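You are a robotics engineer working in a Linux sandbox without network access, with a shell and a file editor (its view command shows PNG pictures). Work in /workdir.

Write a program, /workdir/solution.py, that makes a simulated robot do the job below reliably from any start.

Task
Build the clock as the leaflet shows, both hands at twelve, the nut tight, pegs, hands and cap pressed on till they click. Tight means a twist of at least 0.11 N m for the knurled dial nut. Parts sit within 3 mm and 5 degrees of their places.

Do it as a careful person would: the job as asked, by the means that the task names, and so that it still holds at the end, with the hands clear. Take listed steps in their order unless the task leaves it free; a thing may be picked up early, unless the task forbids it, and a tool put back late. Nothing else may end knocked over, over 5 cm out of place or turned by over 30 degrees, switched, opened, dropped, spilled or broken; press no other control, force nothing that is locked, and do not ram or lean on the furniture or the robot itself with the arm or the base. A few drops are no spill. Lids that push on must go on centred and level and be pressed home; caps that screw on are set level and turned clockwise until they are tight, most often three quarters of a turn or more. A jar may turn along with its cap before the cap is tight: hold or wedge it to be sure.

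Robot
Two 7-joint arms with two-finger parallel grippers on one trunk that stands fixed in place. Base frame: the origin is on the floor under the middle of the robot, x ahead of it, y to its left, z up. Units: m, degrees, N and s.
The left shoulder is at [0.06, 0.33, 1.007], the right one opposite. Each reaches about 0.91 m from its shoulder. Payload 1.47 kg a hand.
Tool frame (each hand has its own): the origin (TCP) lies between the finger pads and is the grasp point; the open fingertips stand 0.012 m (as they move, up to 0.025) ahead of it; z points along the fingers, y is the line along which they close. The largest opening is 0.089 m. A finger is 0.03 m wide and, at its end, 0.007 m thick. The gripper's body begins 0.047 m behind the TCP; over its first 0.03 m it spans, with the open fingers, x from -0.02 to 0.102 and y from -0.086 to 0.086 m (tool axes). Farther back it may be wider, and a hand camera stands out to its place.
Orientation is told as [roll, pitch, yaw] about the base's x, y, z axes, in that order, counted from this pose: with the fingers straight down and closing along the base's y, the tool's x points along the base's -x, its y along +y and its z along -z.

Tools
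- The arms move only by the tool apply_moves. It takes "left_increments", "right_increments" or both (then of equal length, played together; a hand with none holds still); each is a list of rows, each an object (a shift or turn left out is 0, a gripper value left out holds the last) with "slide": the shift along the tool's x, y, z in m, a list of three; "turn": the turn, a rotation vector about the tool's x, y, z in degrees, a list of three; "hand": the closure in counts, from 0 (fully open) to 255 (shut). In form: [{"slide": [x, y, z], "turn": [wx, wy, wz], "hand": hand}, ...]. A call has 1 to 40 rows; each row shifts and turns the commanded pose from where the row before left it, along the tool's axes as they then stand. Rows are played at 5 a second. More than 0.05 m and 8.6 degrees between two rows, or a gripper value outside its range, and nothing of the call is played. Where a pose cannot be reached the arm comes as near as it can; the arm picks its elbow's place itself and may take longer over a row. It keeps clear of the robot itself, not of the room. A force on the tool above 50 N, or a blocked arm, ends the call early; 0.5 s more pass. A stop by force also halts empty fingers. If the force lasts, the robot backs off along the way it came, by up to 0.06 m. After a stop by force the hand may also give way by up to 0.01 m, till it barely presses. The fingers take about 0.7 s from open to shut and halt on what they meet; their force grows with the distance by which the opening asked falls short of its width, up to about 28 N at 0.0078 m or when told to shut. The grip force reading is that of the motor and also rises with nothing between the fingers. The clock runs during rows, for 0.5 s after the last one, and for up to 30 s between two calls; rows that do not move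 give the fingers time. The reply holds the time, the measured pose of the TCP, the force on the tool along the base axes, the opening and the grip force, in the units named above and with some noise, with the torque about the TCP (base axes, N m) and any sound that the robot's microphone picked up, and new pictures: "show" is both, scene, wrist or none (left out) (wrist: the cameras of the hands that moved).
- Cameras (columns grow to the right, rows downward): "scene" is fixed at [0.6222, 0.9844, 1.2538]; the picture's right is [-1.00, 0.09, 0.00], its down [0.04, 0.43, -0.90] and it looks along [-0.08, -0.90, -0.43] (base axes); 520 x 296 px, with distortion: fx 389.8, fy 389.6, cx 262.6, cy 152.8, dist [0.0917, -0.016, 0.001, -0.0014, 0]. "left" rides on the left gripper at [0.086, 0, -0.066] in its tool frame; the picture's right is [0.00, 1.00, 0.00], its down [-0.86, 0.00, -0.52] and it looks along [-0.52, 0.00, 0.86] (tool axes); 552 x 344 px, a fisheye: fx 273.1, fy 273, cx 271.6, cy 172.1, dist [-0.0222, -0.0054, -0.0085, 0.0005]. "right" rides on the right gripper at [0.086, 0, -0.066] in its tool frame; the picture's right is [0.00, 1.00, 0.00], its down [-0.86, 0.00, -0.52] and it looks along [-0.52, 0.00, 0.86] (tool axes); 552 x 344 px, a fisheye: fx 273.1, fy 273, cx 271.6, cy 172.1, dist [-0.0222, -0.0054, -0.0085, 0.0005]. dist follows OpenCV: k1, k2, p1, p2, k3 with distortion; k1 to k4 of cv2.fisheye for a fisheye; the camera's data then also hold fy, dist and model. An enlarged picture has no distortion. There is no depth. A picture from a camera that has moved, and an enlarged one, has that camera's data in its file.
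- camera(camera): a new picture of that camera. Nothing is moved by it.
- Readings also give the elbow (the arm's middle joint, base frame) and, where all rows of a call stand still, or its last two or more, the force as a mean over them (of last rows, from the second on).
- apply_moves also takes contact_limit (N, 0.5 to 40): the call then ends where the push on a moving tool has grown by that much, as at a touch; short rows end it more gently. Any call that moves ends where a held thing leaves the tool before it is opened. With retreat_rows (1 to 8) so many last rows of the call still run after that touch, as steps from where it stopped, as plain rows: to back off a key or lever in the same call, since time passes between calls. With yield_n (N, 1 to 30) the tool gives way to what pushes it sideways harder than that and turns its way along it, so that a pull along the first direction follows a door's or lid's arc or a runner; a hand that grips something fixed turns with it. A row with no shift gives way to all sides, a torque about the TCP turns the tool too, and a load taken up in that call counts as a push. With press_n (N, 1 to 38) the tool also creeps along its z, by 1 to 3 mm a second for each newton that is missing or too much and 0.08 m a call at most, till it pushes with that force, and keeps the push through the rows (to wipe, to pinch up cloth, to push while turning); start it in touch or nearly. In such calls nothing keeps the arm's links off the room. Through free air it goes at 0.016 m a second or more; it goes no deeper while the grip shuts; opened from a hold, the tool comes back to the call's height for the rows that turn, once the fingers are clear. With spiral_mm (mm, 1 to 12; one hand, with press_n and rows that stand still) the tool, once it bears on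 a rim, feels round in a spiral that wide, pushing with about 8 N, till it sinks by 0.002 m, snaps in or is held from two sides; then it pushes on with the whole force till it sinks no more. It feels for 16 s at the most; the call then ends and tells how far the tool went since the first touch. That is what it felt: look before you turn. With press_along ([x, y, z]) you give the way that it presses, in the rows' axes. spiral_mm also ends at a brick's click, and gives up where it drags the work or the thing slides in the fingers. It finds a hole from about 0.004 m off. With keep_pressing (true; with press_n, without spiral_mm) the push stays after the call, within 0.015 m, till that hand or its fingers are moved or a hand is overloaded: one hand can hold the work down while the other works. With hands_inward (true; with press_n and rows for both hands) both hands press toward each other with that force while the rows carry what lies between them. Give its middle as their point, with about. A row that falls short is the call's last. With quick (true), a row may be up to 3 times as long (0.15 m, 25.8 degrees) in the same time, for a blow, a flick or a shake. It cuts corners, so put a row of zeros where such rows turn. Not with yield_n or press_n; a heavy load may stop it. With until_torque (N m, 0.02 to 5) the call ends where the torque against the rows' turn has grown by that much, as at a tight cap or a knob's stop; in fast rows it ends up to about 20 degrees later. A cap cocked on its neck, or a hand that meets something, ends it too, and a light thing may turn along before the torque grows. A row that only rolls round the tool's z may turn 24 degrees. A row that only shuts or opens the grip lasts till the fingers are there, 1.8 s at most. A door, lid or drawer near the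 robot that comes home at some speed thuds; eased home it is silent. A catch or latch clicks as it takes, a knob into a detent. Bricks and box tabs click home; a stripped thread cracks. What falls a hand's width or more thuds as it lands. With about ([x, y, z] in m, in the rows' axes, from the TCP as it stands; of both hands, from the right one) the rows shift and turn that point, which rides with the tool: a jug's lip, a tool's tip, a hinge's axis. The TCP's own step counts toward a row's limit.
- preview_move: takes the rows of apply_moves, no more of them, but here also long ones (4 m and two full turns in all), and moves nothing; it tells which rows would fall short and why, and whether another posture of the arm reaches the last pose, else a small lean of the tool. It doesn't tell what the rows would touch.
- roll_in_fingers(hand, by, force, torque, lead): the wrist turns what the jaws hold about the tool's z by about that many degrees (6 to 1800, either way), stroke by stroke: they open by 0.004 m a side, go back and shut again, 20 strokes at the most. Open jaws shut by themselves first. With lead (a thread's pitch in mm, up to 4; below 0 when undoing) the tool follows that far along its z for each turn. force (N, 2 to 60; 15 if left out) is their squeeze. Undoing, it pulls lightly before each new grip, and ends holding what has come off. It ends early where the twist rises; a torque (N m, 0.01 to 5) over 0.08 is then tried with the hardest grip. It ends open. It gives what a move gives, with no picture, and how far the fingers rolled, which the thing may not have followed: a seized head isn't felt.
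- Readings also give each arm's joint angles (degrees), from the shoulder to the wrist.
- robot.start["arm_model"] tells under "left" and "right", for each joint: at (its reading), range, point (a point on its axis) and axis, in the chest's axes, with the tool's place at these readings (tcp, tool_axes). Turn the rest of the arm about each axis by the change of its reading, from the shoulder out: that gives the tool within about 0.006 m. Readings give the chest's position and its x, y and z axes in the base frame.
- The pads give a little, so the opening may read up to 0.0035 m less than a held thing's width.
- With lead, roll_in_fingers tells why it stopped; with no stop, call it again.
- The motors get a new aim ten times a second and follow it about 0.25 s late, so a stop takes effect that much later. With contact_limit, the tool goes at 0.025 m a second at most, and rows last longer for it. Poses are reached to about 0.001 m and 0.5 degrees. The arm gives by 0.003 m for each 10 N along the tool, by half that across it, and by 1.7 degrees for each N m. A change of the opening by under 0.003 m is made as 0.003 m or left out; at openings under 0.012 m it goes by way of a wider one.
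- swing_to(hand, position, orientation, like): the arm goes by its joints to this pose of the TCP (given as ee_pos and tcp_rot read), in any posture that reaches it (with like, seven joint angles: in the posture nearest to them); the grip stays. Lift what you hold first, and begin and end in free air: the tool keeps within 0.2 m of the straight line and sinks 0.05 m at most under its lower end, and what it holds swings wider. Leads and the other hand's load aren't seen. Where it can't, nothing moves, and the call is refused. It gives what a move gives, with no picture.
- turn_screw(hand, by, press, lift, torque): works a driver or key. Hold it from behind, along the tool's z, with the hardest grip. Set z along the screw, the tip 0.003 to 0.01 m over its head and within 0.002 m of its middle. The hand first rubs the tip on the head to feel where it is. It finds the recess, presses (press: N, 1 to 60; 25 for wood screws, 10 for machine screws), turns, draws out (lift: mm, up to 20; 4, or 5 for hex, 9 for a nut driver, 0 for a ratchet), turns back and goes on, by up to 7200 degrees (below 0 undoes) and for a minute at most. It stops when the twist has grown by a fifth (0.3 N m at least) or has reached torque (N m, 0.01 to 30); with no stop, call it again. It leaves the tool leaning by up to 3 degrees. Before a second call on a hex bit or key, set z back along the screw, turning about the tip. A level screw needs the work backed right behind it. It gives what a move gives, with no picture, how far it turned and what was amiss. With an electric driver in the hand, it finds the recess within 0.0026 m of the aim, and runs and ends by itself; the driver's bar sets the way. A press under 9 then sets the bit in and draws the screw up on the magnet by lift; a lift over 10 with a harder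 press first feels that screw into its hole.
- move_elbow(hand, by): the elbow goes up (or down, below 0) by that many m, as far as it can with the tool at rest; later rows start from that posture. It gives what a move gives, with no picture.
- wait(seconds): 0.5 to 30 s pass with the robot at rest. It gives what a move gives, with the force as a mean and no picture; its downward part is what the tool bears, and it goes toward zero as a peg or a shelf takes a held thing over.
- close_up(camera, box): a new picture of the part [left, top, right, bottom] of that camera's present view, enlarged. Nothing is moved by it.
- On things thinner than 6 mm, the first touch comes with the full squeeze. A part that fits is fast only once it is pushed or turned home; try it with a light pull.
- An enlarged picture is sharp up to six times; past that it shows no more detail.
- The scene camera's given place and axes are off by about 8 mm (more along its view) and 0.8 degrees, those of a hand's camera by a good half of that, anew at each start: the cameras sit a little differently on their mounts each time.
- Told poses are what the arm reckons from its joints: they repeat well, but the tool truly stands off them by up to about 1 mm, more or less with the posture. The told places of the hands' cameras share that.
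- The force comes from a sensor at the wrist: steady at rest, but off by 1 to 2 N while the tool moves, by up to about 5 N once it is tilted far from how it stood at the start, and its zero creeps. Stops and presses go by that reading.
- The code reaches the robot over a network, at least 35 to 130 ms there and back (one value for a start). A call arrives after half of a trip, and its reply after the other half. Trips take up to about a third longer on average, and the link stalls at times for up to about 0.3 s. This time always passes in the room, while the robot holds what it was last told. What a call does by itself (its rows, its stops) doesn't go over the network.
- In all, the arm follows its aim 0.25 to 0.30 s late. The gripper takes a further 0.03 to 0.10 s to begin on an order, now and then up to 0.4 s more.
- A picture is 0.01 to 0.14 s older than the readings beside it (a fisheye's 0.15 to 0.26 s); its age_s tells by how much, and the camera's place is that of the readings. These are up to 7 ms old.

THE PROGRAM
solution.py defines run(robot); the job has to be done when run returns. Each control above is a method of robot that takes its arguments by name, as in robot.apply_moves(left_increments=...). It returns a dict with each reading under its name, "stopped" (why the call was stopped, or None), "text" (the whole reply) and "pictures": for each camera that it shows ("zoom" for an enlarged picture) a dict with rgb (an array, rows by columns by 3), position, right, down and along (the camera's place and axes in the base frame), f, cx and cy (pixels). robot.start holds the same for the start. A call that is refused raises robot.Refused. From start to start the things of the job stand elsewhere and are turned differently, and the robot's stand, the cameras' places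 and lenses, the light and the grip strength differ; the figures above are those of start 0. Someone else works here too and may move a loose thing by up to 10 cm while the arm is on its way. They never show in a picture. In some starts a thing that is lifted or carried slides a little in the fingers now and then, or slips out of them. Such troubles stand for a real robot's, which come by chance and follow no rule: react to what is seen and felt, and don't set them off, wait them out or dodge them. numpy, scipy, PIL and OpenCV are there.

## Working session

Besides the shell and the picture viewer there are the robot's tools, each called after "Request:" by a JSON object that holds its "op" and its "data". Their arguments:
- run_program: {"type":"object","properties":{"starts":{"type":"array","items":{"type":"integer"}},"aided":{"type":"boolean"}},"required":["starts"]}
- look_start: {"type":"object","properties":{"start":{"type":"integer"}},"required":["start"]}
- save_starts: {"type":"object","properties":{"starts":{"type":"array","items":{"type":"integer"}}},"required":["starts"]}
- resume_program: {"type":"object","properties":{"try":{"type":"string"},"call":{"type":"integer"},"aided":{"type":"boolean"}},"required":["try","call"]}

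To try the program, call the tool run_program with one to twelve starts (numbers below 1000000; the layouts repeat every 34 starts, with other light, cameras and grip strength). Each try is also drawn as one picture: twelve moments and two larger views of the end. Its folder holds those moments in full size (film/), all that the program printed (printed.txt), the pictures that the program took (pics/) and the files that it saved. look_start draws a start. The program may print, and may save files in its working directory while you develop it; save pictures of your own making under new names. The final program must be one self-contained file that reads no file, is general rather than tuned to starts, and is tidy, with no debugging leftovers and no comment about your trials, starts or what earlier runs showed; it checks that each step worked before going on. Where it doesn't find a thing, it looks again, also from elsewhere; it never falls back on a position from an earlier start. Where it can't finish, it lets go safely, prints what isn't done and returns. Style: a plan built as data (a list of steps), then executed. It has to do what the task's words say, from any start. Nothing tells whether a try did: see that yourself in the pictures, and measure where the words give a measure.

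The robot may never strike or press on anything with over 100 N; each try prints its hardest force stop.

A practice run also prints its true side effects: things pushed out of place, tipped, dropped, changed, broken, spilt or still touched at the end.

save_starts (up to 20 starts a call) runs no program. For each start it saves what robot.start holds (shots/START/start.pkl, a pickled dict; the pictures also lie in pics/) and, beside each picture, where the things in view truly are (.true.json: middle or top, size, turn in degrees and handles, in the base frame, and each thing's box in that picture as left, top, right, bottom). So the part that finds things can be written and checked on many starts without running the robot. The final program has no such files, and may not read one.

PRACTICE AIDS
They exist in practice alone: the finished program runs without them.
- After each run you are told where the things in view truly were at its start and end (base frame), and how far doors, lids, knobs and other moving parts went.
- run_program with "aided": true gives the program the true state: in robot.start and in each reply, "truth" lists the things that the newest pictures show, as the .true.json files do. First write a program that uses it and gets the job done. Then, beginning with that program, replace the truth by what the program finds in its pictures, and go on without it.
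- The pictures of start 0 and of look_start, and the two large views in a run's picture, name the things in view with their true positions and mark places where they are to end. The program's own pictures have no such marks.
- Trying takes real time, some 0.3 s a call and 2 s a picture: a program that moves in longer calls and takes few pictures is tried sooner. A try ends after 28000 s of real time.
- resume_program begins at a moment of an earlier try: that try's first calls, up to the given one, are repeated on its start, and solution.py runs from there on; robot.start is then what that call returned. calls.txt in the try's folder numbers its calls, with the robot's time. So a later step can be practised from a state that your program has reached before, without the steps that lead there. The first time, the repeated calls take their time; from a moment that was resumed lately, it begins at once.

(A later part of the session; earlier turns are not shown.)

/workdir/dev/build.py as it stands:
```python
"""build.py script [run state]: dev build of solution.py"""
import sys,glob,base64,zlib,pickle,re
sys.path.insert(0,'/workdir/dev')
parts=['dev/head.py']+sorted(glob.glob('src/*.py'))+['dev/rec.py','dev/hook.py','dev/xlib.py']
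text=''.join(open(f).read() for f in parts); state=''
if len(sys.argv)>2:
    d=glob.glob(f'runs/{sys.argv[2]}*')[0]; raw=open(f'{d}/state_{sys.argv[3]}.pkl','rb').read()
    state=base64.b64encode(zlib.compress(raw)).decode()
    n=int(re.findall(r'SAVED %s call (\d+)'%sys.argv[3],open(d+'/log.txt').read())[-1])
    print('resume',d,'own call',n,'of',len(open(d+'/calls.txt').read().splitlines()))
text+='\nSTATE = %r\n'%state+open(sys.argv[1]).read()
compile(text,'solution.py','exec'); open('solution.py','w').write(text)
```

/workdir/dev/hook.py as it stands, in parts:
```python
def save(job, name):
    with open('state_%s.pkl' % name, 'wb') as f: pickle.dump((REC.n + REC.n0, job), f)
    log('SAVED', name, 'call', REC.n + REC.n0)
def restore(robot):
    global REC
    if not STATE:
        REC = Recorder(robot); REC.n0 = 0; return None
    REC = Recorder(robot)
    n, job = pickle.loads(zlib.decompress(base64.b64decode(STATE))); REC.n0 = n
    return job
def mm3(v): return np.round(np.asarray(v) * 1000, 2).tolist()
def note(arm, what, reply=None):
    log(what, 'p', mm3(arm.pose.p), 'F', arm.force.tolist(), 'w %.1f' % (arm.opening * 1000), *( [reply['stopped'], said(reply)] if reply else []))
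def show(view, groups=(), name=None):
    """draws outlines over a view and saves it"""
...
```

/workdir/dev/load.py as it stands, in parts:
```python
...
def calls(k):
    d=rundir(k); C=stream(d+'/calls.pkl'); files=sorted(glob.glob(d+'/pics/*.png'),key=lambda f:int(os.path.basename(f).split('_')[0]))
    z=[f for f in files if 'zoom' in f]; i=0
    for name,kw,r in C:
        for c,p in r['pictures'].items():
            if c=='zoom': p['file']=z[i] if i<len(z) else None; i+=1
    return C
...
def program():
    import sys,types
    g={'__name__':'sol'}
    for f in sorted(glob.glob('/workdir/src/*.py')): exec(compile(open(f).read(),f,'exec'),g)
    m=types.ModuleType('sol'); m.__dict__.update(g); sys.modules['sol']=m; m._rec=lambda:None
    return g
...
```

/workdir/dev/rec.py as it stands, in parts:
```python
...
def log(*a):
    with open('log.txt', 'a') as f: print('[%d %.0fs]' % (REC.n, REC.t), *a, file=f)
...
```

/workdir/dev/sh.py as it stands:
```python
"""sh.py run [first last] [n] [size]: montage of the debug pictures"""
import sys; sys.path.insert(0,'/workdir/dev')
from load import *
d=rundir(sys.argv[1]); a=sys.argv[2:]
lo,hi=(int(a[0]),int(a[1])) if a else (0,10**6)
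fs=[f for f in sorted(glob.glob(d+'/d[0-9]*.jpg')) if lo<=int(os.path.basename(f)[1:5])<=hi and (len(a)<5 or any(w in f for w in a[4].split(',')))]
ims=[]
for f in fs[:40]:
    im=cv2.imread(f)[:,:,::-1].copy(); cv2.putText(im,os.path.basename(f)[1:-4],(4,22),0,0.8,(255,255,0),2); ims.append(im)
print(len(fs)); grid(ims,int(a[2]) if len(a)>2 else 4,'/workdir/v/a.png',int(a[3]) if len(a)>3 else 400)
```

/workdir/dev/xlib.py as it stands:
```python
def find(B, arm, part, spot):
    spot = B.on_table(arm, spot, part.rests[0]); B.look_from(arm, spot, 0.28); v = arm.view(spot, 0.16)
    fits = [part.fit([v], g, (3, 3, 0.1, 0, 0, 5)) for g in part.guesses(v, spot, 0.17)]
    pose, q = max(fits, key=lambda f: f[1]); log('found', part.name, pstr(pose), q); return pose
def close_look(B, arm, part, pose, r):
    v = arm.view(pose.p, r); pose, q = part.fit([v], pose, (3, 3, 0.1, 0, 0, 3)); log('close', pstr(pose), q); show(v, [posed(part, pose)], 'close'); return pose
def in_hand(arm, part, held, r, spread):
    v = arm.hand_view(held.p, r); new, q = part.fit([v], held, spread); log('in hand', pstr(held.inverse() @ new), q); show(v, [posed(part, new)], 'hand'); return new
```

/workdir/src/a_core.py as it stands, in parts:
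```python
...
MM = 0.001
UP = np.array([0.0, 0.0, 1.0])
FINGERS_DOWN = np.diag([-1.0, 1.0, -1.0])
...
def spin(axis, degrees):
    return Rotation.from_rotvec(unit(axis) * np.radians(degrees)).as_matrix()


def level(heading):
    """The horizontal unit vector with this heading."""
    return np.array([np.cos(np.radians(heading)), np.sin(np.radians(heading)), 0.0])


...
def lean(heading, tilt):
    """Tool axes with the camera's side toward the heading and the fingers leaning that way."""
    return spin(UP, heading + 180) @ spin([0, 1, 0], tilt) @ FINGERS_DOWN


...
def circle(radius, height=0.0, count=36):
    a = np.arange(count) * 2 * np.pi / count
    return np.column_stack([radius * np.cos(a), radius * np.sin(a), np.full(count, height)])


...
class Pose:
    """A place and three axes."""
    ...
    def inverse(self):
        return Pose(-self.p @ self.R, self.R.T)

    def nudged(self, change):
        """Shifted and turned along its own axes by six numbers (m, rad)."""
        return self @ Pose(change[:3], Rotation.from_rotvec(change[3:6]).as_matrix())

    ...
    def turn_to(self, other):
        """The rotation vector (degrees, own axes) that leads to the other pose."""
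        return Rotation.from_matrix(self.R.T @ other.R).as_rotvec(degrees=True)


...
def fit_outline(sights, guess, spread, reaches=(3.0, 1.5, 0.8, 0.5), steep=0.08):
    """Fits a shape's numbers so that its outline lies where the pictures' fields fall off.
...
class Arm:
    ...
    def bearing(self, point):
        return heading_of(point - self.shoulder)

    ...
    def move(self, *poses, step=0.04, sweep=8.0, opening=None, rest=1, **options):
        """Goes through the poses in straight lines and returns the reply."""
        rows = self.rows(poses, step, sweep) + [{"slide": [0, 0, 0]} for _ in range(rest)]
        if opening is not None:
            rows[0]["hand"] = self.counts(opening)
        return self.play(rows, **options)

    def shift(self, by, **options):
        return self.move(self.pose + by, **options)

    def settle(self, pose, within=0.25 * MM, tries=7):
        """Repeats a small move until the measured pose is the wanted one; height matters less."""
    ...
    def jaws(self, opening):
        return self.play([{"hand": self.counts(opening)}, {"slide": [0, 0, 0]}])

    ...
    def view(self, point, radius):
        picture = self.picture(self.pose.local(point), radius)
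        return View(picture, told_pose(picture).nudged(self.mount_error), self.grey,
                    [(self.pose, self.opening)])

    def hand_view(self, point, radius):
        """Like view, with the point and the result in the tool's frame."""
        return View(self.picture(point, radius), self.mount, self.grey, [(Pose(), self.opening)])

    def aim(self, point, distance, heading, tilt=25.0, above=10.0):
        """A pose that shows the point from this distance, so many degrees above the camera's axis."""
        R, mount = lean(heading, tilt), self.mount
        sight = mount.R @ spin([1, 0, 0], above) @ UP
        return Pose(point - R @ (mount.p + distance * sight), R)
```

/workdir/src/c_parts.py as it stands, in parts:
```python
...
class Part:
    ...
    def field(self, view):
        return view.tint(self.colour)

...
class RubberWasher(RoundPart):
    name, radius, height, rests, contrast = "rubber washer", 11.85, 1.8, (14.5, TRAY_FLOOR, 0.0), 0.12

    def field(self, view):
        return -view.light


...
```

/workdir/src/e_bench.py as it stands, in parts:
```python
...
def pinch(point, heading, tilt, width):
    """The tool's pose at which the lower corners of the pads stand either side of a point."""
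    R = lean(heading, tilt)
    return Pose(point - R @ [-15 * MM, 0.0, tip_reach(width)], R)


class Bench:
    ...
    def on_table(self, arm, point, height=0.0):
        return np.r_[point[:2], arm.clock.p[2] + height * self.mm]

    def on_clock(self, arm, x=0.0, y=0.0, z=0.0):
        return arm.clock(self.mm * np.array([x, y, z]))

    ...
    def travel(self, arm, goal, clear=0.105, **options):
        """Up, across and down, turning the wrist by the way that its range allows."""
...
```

Request:
{"op": "resume_program", "data": {"try": "016_start11", "call": 76}}

```text
start 11: the program ran to its end; ended at 176 s after 72 calls; force stops 0; side effects: none; picture: runs/017_start11/film.png
truly, at the start (base frame, m): clock case middle [0.701, 0.008, 0.754], turned -87.0 degrees; clock movement middle [0.563, 0.239, 0.771], turned -85.0 degrees; printed clock dial middle [0.704, 0.333, 0.781], turned -85.0 degrees; rubber washer middle [0.544, 0.331, 0.753], turned -85.0 degrees; brass washer middle [0.538, 0.407, 0.753], turned -85.0 degrees; teal hour peg middle [0.541, -0.273, 0.75], turned 146.0 degrees; teal hour peg middle [0.567, -0.334, 0.757], turned -87.0 degrees; orange hour peg middle [0.621, -0.28, 0.757], turned -87.0 degrees; teal hour peg middle [0.599, -0.121, 0.743], turned 114.0 degrees; teal hour peg middle [0.488, -0.191, 0.743], turned 68.0 degrees; orange hour peg middle [0.651, -0.156, 0.75], turned 35.0 degrees; teal hour peg middle [0.616, -0.215, 0.75], turned 15.0 degrees; teal hour peg middle [0.604, -0.336, 0.75], turned -100.0 degrees; orange hour peg middle [0.727, -0.344, 0.75], turned 14.0 degrees; teal hour peg middle [0.675, -0.226, 0.757], turned -87.0 degrees; teal hour peg middle [0.654, -0.296, 0.75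], turned -2.0 degrees
truly, at the end (base frame, m): clock case middle [0.7, 0.008, 0.754], turned -87.0 degrees; clock movement middle [0.687, 0.008, 0.772], turned -87.0 degrees; printed clock dial middle [0.704, 0.333, 0.781], turned -85.0 degrees; rubber washer middle [0.57, 0.27, 0.744], turned -98.0 degrees; brass washer middle [0.538, 0.407, 0.753], turned -85.0 degrees; teal hour peg middle [0.541, -0.273, 0.75], turned 146.0 degrees; teal hour peg middle [0.567, -0.334, 0.757], turned -87.0 degrees; orange hour peg middle [0.621, -0.28, 0.757], turned -87.0 degrees; teal hour peg middle [0.599, -0.121, 0.743], turned 114.0 degrees; teal hour peg middle [0.488, -0.191, 0.743], turned 68.0 degrees; orange hour peg middle [0.651, -0.156, 0.75], turned 35.0 degrees; teal hour peg middle [0.616, -0.215, 0.75], turned 15.0 degrees; teal hour peg middle [0.604, -0.336, 0.75], turned -100.0 degrees; orange hour peg middle [0.727, -0.344, 0.75], turned 14.0 degrees; teal hour peg middle [0.675, -0.226, 0.757], turned -87.0 degrees; teal hour peg middle [0.654, -0.296, 0.75], turned -2.0 degrees
```

```bash
cd /workdir && cat runs/017*/log.txt | cut -c1-520; cat runs/017*/printed.txt | tail; python dev/sh.py 017
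```

```text
[36 133s] [(36, 28, 35.6, 27.7, 27.7), (36, 26, 35.6, 26.3, 26.3), (36, 24, 35.6, 24.5, 24.5), (30, 26, 29.5, 26.3, 26.3), (30, 24, 29.5, 24.5, 24.5), (22, 14, 21.6, 13.7, 13.7), (22, 12, 21.6, 11.5, 11.5), (22, 10, 21.6, 10.4, 10.4), (22, 6, 21.6, 5.0, 5.0), (22, 3, 22.0, 2.5, 2.5), (10, 14, 10.4, 14.4, 14.4), (14, 24, 14.4, 24.5, 24.5)]
[38 136s] found rubber washer ([544.9, 330.29, 753.23], [0.0, 0.0, -0.0]) 0.9661016949152542
[40 140s] close ([544.12, 330.65, 753.25], [0.0, 0.0, -0.1]) 1.0
[41 142s] down p [538.6, 330.3, 779.3] F [0.7, -0.8, -0.2] w 33.1 None []
[42 143s] shut p [538.6, 330.3, 779.3] F [0.7, -0.8, -0.3] w 26.3 None []
[42 143s] 0.2
[43 143s] in hand ([0.39, -0.42, 0.11], [0.0, 0.7, 0.0]) 1.0
[45 147s] up p [538.3, 330.6, 841.3] F [0.7, -0.5, -0.5] w 26.3 None []
[47 150s] in hand ([0.0, 0.0, 0.0], [0.0, 0.0, 0.0]) 0.0
[49 152s] tip [0.08, -0.62, 1.92] 0.935064935064935
[57 162s] thread p [675.5, 10.8, 806.5] F [0.6, -0.7, -0.1] w 26.3 None []
[65 168s] in hand ([-0.76, 0.06, 0.01], [0.0, -0.0, -0.0]) 0.0196078431372549
[66 168s] tip [0.28, -0.04, 1.86] 0.9864864864864865
[67 171s] thread p [675.1, 11.6, 791.5] F [0.9, -0.7, 0.3] w 26.3 None []
[67 171s] [-0.53, 1.21, 4.55]
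[68 171s] in hand ([0.0, 0.0, 0.0], [0.0, 0.0, 0.0]) 0.0
[72 176s] close ([680.05, 9.35, 761.69], [-0.0, -0.0, 0.1]) 0.13008130081300814
[72 176s] SAVED rub call 148
8
```

View /workdir/v/a.png

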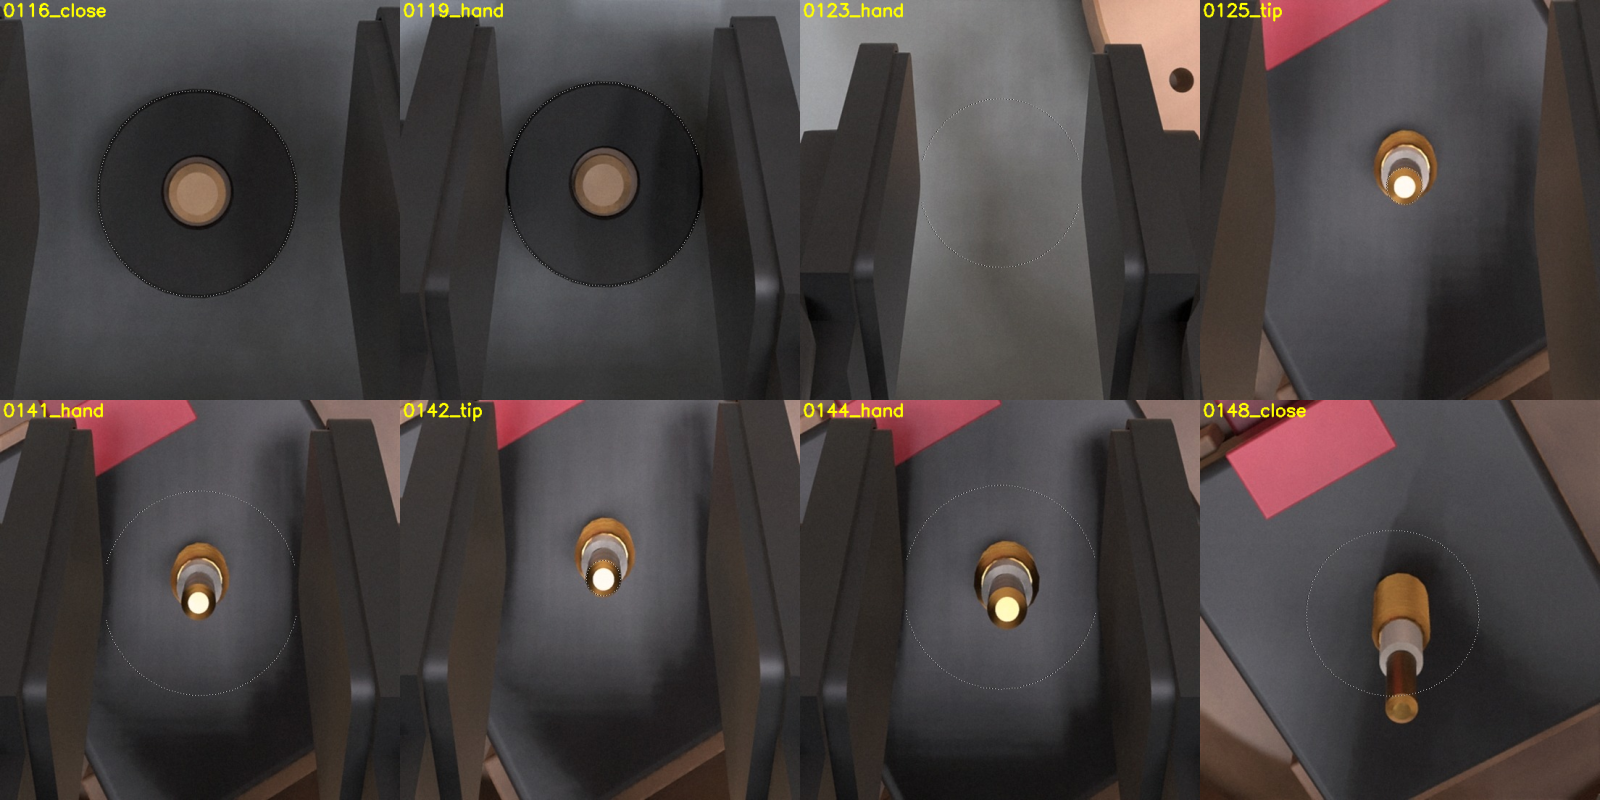

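```bash
cd /workdir && cat > dev/mv.py <<'E'
"""mv.py run first last side: commanded and achieved steps"""
import sys; sys.path.insert(0,'/workdir/dev')
from load import *
g=program(); globals().update({k:v for k,v in g.items() if k!='__name__'})
np.set_printoptions(precision=2,suppress=True,linewidth=190)
C=calls(sys.argv[1]); s=sys.argv[4]; last=None
for i,(n,kw,r) in enumerate(C):
    if s+'_ee_pos' not in r: continue
    P=Pose(r[s+'_ee_pos'],Rotation.from_euler('xyz',r[s+'_tcp_rot'],degrees=True).as_matrix()@FINGERS_DOWN)
    if int(sys.argv[2])<=i<=int(sys.argv[3]) and s+'_increments' in kw:
        Q=last
        for row in kw[s+'_increments']: Q=Q.nudged(np.r_[row.get('slide',[0,0,0]),np.radians(row.get('turn',[0,0,0]))])
        print(i,'cmd',(Q.p-last.p)*1000,'err',(P.p-Q.p)*1000,Q.turn_to(P),'F',r[s+'_force'],r[s+'_joint angles'],(r['stopped'] or '')[:60])
    last=P
E
python dev/mv.py 017 44 68 left; python dev/mv.py 016 11 20 left;  python dev/mv.py 016 37 49 left
```

```text
44 cmd [ 0.  0. 12.] err [-0.5  0.1 -0.1] [0. 0. 0.] F [0.6, -0.7, -0.2] [2.3, 21.4, -2.7, 154.6, -1.5, -37.8, 1.9] 
45 cmd [ 0.  0. 50.] err [0.2 0.2 0.1] [0. 0. 0.] F [0.7, -0.5, -0.5] [2.5, 9.2, -3.0, 156.7, -1.3, -27.7, 1.4] 
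46 cmd [ 137.33 -210.21   -5.57] err [ 0.27  0.01 -0.13] [ 0.01 -0.1  -0.01] F [0.6, -0.8, 0.1] [0.0, 32.5, 19.7, 119.7, 4.1, -11.8, -18.8] 
48 cmd [  -0.27 -110.01    0.13] err [-0.83 -0.09  0.07] [ 0.01 -0.1  -0.01] F [0.9, -0.5, 0.2] [28.6, 36.7, 1.1, 109.3, 13.4, -8.1, -12.2] 
50 cmd [ 0.83  0.09 -4.47] err [ 0.67  0.31 -1.03] [ 0.01 -0.1  -0.01] F [0.8, -0.4, 0.2] [28.1, 37.6, 1.5, 108.9, 13.2, -8.6, -12.3] 
51 cmd [-0.4  -0.19  0.62] err [ 0.1  -0.71  0.78] [ 0.01 -0.06 -0.01] F [1.0, -0.5, 0.3] [28.4, 37.5, 1.3, 108.9, 13.3, -8.5, -12.2] 
52 cmd [-0.22  0.35 -0.22] err [ 0.12 -0.35  0.02] [ 0.01 -0.06 -0.01] F [0.9, -0.6, 0.3] [28.4, 37.5, 1.3, 108.9, 13.3, -8.5, -12.2] 
53 cmd [-0.16  0.35 -0.1 ] err [-0.54  1.25 -0.  ] [ 0.11  0.44 -0.01] F [0.8, -0.7, 0.1] [27.8, 37.4, 1.9, 109.4, 13.2, -9.5, -12.4] 
54 cmd [ 0.43 -1.01 -0.07] err [ 0.47 -0.39  0.07] [ 0.01 -0.1  -0.01] F [0.8, -0.9, -0.1] [28.4, 37.5, 1.3, 108.9, 13.3, -8.5, -12.2] 
55 cmd [-0.28  0.23 -0.04] err [ 0.18 -0.23  0.14] [ 0.01 -0.06 -0.01] F [0.8, -1.0, -0.1] [28.4, 37.5, 1.3, 108.9, 13.3, -8.5, -12.2] 
56 cmd [-0.22  0.23 -0.1 ] err [-0.68  0.17 -1.  ] [ 0.01 -0.06 -0.01] F [0.8, -0.7, 0.2] [28.3, 37.5, 1.4, 109.1, 13.3, -8.8, -12.3] 
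57 cmd [  0.53  -0.01 -24.33] err [-0.13  0.41  0.43] [ 0.01 -0.1  -0.01] F [0.6, -0.7, -0.1] [27.2, 40.8, 2.6, 108.3, 12.8, -11.4, -12.4] 
58 cmd [ 0.08 -0.25 -0.26] err [-0.08  0.25  0.36] [ 0.01 -0.06 -0.01] F [0.6, -0.6, -0.1] [27.2, 40.8, 2.6, 108.3, 12.8, -11.3, -12.4] 
59 cmd [ 0.08 -0.25 -0.32] err [ 0.32 -1.15  0.22] [ 0.01 -0.06 -0.01] F [0.7, -0.6, 0.1] [27.5, 40.9, 2.4, 108.1, 12.9, -11.2, -12.3] 
60 cmd [-0.27  0.99 -0.43] err [-0.33  0.41 -0.67] [ 0.11  0.4  -0.02] F [0.9, -0.7, 0.3] [26.9, 41.1, 3.0, 108.5, 12.7, -12.3, -12.4] 
61 cmd [ 0.2  -0.25  0.4 ] err [0.4  0.75 0.1 ] [-0.23 -0.16  0.21] F [0.8, -0.8, -0.1] [26.5, 41.0, 3.3, 108.3, 12.3, -11.5, -12.6] 
62 cmd [-0.16 -0.55  0.1 ] err [ 0.06 -0.85 -0.1 ] [-0.11 -0.    0.12] F [0.7, -0.8, 0.1] [26.7, 41.0, 3.1, 108.3, 12.4, -11.5, -12.6] 
63 cmd [-0.1   0.29  0.1 ] err [ 0.   -0.49 -0.1 ] [ 0.22 -0.   -0.25] F [0.8, -0.6, 0.3] [27.6, 41.0, 2.3, 108.2, 13.0, -11.5, -12.2] 
64 cmd [-0.04  0.41  0.1 ] err [ 0.04 -0.31 -0.1 ] [ 0.09 -0.   -0.1 ] F [0.7, -0.7, 0.3] [27.6, 41.0, 2.3, 108.2, 13.0, -11.5, -12.2] 
67 cmd [ -0.07   0.59 -14.67] err [-0.53  1.21  0.27] [-0.09  0.    0.21] F [0.9, -0.7, 0.3] [26.0, 42.9, 3.8, 108.0, 12.0, -13.2, -12.6] 
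11 cmd [ 60.34   3.01 -74.99] err [ 0.36 -0.31  0.19] [-0.04  0.05  0.11] F [0.4, -0.6, -0.8] [15.8, 45.2, 17.1, 90.2, -53.5, 30.6, 71.3] 
13 cmd [-0.18  0.2  -0.61] err [ 0.18 -0.1   0.71] [-0.01  0.11  0.04] F [0.3, -0.5, -0.9] [15.8, 45.2, 17.1, 90.3, -53.5, 30.6, 71.3] 
14 cmd [-0.18  0.14 -0.67] err [ 0.28 -0.04 -0.53] [-0.01  0.11  0.04] F [0.5, -0.4, -0.7] [15.8, 45.3, 17.0, 90.2, -53.6, 30.5, 71.4] 
15 cmd [-0.24  0.08  0.05] err [-0.46  0.42  0.15] [ 0.24 -0.29  0.13] F [0.4, -0.5, -0.7] [14.5, 45.6, 18.8, 90.0, -54.4, 31.8, 71.3] 
16 cmd [ 0.18 -0.22 -0.07] err [0.02 0.32 0.17] [-0.12  0.27  0.01] F [0.3, -0.7, -0.5] [14.7, 45.4, 18.4, 90.4, -54.9, 31.1, 72.0] 
17 cmd [ 0.06 -0.28 -0.13] err [ 0.34 -1.02 -0.67] [-0.01  0.11  0.04] F [0.3, -0.5, -1.0] [14.8, 45.6, 18.4, 90.0, -54.9, 31.2, 72.0] 
18 cmd [-0.18  0.5   0.35] err [-0.32  0.9   0.75] [-0.27 -0.59 -0.05] F [0.3, -0.6, -1.0] [14.1, 45.6, 19.1, 90.1, -53.9, 31.5, 70.9] 
19 cmd [ 0.12 -0.34 -0.31] err [-0.12 -0.06 -0.19] [ 0.32  0.39 -0.36] F [0.3, -0.3, -0.7] [15.0, 45.5, 18.2, 90.1, -54.8, 31.4, 72.5] 
20 cmd [  0.2   -0.17 -16.02] err [ 0.8  -0.13  3.02] [-0.02  0.18  0.07] F [0.3, -0.7, 0.4] [15.5, 47.0, 17.3, 89.6, -55.6, 30.2, 72.9] stopped in row 10 (left hand): the force on the tool changed
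37 cmd [ 138.68 -324.34   -4.95] err [ 0.42 -0.26 -0.55] [-0.03  0.1   0.25] F [0.4, -0.6, 0.1] [-5.3, 46.8, 39.1, 92.8, -54.2, 27.9, 33.9] 
39 cmd [-0.65  0.07 -3.83] err [-0.55  0.43  0.33] [ 0.2   0.1  -0.19] F [0.3, -0.4, 0.1] [-4.9, 46.7, 38.5, 93.1, -54.6, 27.4, 35.0] 
40 cmd [ 0.33 -0.26 -0.2 ] err [ 0.57 -0.34 -0.1 ] [ 0.12  0.06 -0.12] F [0.4, -0.3, 0.2] [-4.8, 46.9, 38.5, 92.8, -54.6, 27.5, 34.9] 
41 cmd [-0.21  0.1  -0.02] err [ 0.11 -0.1  -0.08] [-0.11  0.06  0.32] F [0.3, -0.3, 0.2] [-5.0, 47.0, 38.7, 92.8, -54.5, 27.5, 34.2] 
42 cmd [ -0.25   0.17 -26.3 ] err [-0.25 -0.37  0.2 ] [-0.03  0.1   0.25] F [0.5, -0.1, 0.6] [-3.2, 49.2, 35.8, 92.5, -56.7, 24.9, 36.3] 
43 cmd [ 0.15  0.22 -0.12] err [ 0.25  0.58 -0.18] [-0.25 -0.44 -0.56] F [0.6, -0.4, 0.3] [-3.5, 49.4, 36.3, 92.2, -55.8, 25.5, 35.8] 
44 cmd [-0.09 -0.26  0.06] err [-0.31 -0.04 -0.36] [ 0.31  0.26 -0.01] F [0.5, -0.9, 0.2] [-3.0, 49.1, 35.5, 92.5, -56.7, 24.8, 36.9] 
45 cmd [ 0.15 -0.08  0.24] err [-0.25 -0.32  0.06] [-0.11  0.06  0.32] F [0.3, -0.5, 0.2] [-3.2, 49.2, 35.8, 92.5, -56.6, 24.8, 36.2] 
46 cmd [0.21 0.16 0.06] err [-0.11 -0.06 -0.06] [-0.02  0.06  0.15] F [0.4, -0.4, 0.2] [-3.2, 49.2, 35.8, 92.5, -56.6, 24.8, 36.2] 
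48 cmd [  0.25   0.17 -14.73] err [-0.15  0.03  0.63] [ 0.2  -0.4  -0.19] F [0.9, -0.6, 1.1] [-2.0, 50.5, 34.3, 91.8, -57.3, 24.3, 37.3] 
```

```bash
cd /workdir && sed -i 's/"rubber washer", 11.85/"rubber washer", 12.0/' src/c_parts.py && cat >> dev/xlib.py <<'E'
def shaft_tip(B, arm):
    tip = B.on_clock(arm, z=58.5); v = arm.view(tip, 0.02)
    shape = lambda x: [tip + [x[0], x[1], 0] + circle(x[2], -0.3 * MM)]
    x, q = fit_outline([(v, v.warmth, shape)], [0, 0, 1.6 * B.mm], [1 * MM, 1 * MM, 0.2 * MM], reaches=(0.8, 0.5)); log('tip', mm3(x), q); show(v, [shape(x)], 'tip')
    return tip + [x[0], x[1], 0]
def hole_in_hand(arm, held, u, field):
    v = arm.hand_view(held.p, 0.025); shape = lambda x: [held([x[0], x[1], 0] + circle(1.0) * [x[2], x[3], 0])]
    x, q = fit_outline([(v, field(v), shape)], [0, 0, 4.15 * u, 4.15 * u], [2 * MM, 2 * MM, .3 * MM, .3 * MM]); log('hole', mm3(x), q); show(v, [shape(x)], 'hole')
    return held.nudged([x[0], x[1], 0, 0, 0, 0])
E
cat > dev/x3.py <<'E'
def run(robot):
    B = restore(robot); L, R = B.left, B.right; u = B.mm; tilt = 45
    part = RubberWasher(u); pose = find(B, L, part, [0.56, 0.34])
    grasp = lambda pose: pinch(pose.p - 2.5 * MM * UP, L.bearing(pose.p), tilt, 23 * u)
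    B.travel(L, grasp(pose) + 0.025 * UP, opening=0.033)
    pose = close_look(B, L, part, pose, 0.025)
    r = L.move(grasp(pose) + 0.008 * UP, grasp(pose), step=0.004, contact_limit=6); note(L, 'down', r)
    r = L.jaws(24 * u - 0.0012); note(L, 'shut', r); log(r['left_grasp_force']); held = L.pose.inverse() @ Pose(pose.p, spin(UP, L.bearing(pose.p)))
    r = L.shift(0.012 * UP, step=0.003); r = L.shift(0.05 * UP, step=0.015, rest=3); note(L, 'up', r)
    shaft = B.on_clock(L)
    def goal(z):
        Rg = lean(L.bearing(L.clock.p), tilt); return Pose(B.on_table(L, shaft, z) - Rg @ held.p, Rg)
    r = B.travel(L, goal(66) + [0, 0.11, 0], clear=0.11); note(L, 'beside', r)
    held = hole_in_hand(L, held, u, lambda v: v.light)
    L.move(goal(66), rest=3); shaft = shaft_tip(B, L)
    r = L.move(goal(60), goal(41), step=0.004, contact_limit=3); note(L, 'thread', r); L.settle(goal(40), 0.4 * MM, 3); log(mm3(L.pose.p - goal(40).p))
    shaft_tip(B, L)
    way = [goal(37.5 - 0.3 * i) + min(0.25 * i, 1.2) * MM * level(55 * i) for i in range(18)]
    r = L.move(*way, goal(31), goal(25.5), step=0.002, contact_limit=3); note(L, 'thread', r); log(mm3(L.pose.p - goal(21.6).p))
    shaft_tip(B, L)
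    L.jaws(0.036); L.shift(0.07 * UP, step=0.02, rest=3)
    L.move(L.aim(B.on_clock(L, z=30), 0.18, L.bearing(L.clock.p), 10, 0), rest=3)
    close_look(B, L, part, Pose(B.on_clock(L, z=22.2)), 0.03)
    save(B, 'rub')
E
python dev/build.py dev/x3.py 016 mov
```

```text
resume runs/016_start11 own call 76 of 102
```

Request:
{"op": "resume_program", "data": {"try": "016_start11", "call": 76}}

```text
start 11: the program ran to its end; ended at 126 s after 21 calls; force stops 0; side effects: none; picture: runs/018_start11/film.png
truly, at the start (base frame, m): clock case middle [0.701, 0.008, 0.754], turned -87.0 degrees; clock movement middle [0.563, 0.239, 0.771], turned -85.0 degrees; printed clock dial middle [0.704, 0.333, 0.781], turned -85.0 degrees; rubber washer middle [0.544, 0.331, 0.753], turned -85.0 degrees; brass washer middle [0.538, 0.407, 0.753], turned -85.0 degrees; teal hour peg middle [0.541, -0.273, 0.75], turned 146.0 degrees; teal hour peg middle [0.567, -0.334, 0.757], turned -87.0 degrees; orange hour peg middle [0.621, -0.28, 0.757], turned -87.0 degrees; teal hour peg middle [0.599, -0.121, 0.743], turned 114.0 degrees; teal hour peg middle [0.488, -0.191, 0.743], turned 68.0 degrees; orange hour peg middle [0.651, -0.156, 0.75], turned 35.0 degrees; teal hour peg middle [0.616, -0.215, 0.75], turned 15.0 degrees; teal hour peg middle [0.604, -0.336, 0.75], turned -100.0 degrees; orange hour peg middle [0.727, -0.344, 0.75], turned 14.0 degrees; teal hour peg middle [0.675, -0.226, 0.757], turned -87.0 degrees; teal hour peg middle [0.654, -0.296, 0.75], turned -2.0 degrees
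truly, at the end (base frame, m): clock case middle [0.7, 0.008, 0.754], turned -87.0 degrees; clock movement middle [0.687, 0.008, 0.772], turned -87.0 degrees; printed clock dial middle [0.704, 0.333, 0.781], turned -86.0 degrees; rubber washer middle [0.681, 0.008, 0.775], turned -110.0 degrees; brass washer middle [0.538, 0.408, 0.753], turned -86.0 degrees; teal hour peg middle [0.541, -0.273, 0.75], turned 146.0 degrees; teal hour peg middle [0.567, -0.334, 0.757], turned -87.0 degrees; orange hour peg middle [0.621, -0.28, 0.757], turned -87.0 degrees; teal hour peg middle [0.599, -0.121, 0.743], turned 114.0 degrees; teal hour peg middle [0.488, -0.191, 0.743], turned 68.0 degrees; orange hour peg middle [0.651, -0.156, 0.75], turned 35.0 degrees; teal hour peg middle [0.616, -0.215, 0.75], turned 15.0 degrees; teal hour peg middle [0.604, -0.336, 0.75], turned -100.0 degrees; orange hour peg middle [0.727, -0.344, 0.75], turned 14.0 degrees; teal hour peg middle [0.675, -0.226, 0.757], turned -87.0 degrees; teal hour peg middle [0.654, -0.296, 0.75], turned -2.0 degrees
```

```bash
cd /workdir && cat runs/018*/log.txt | cut -c1-220; cat runs/018*/printed.txt | tail; python dev/sh.py 018 0 9999 6 330
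```

```text
[2 96s] found rubber washer ([545.13, 330.68, 753.23], [0.0, 0.0, -0.0]) 1.0
[4 99s] close ([544.11, 330.74, 753.23], [0.0, -0.0, 0.1]) 0.983739837398374
[5 101s] down p [537.2, 331.2, 779.2] F [0.6, -0.7, -0.2] w 33.5 None []
[6 102s] shut p [537.2, 331.2, 779.3] F [0.5, -1.0, -0.2] w 23.0 None []
[6 102s] 1.0
[8 106s] up p [537.7, 331.7, 841.2] F [0.6, -1.2, -0.2] w 23.0 None []
[9 109s] beside p [675.4, 120.8, 836.3] F [0.6, -0.9, 0.3] w 23.0 None []
[10 109s] hole [1.2, 0.26, 4.71, 4.28] 1.0
[12 111s] tip [-0.11, -0.28, 1.9] 1.0
[13 114s] thread p [674.2, 11.6, 808.4] F [0.7, -0.9, 0.3] w 23.8 None []
[14 114s] [0.25, 0.02, -0.14]
[15 114s] tip [-0.08, 0.53, 2.01] 0.7283950617283951
[16 121s] thread p [673.6, 11.5, 791.7] F [0.8, -0.8, 0.3] w 25.9 None []
[16 121s] [-0.25, 0.22, 4.58]
[17 121s] tip [0.11, 0.48, 1.94] 0.8987341772151899
[21 126s] close ([680.48, 9.3, 761.69], [0.0, 0.0, 0.4]) 0.2926829268292683
[21 126s] SAVED rub call 97
6
```

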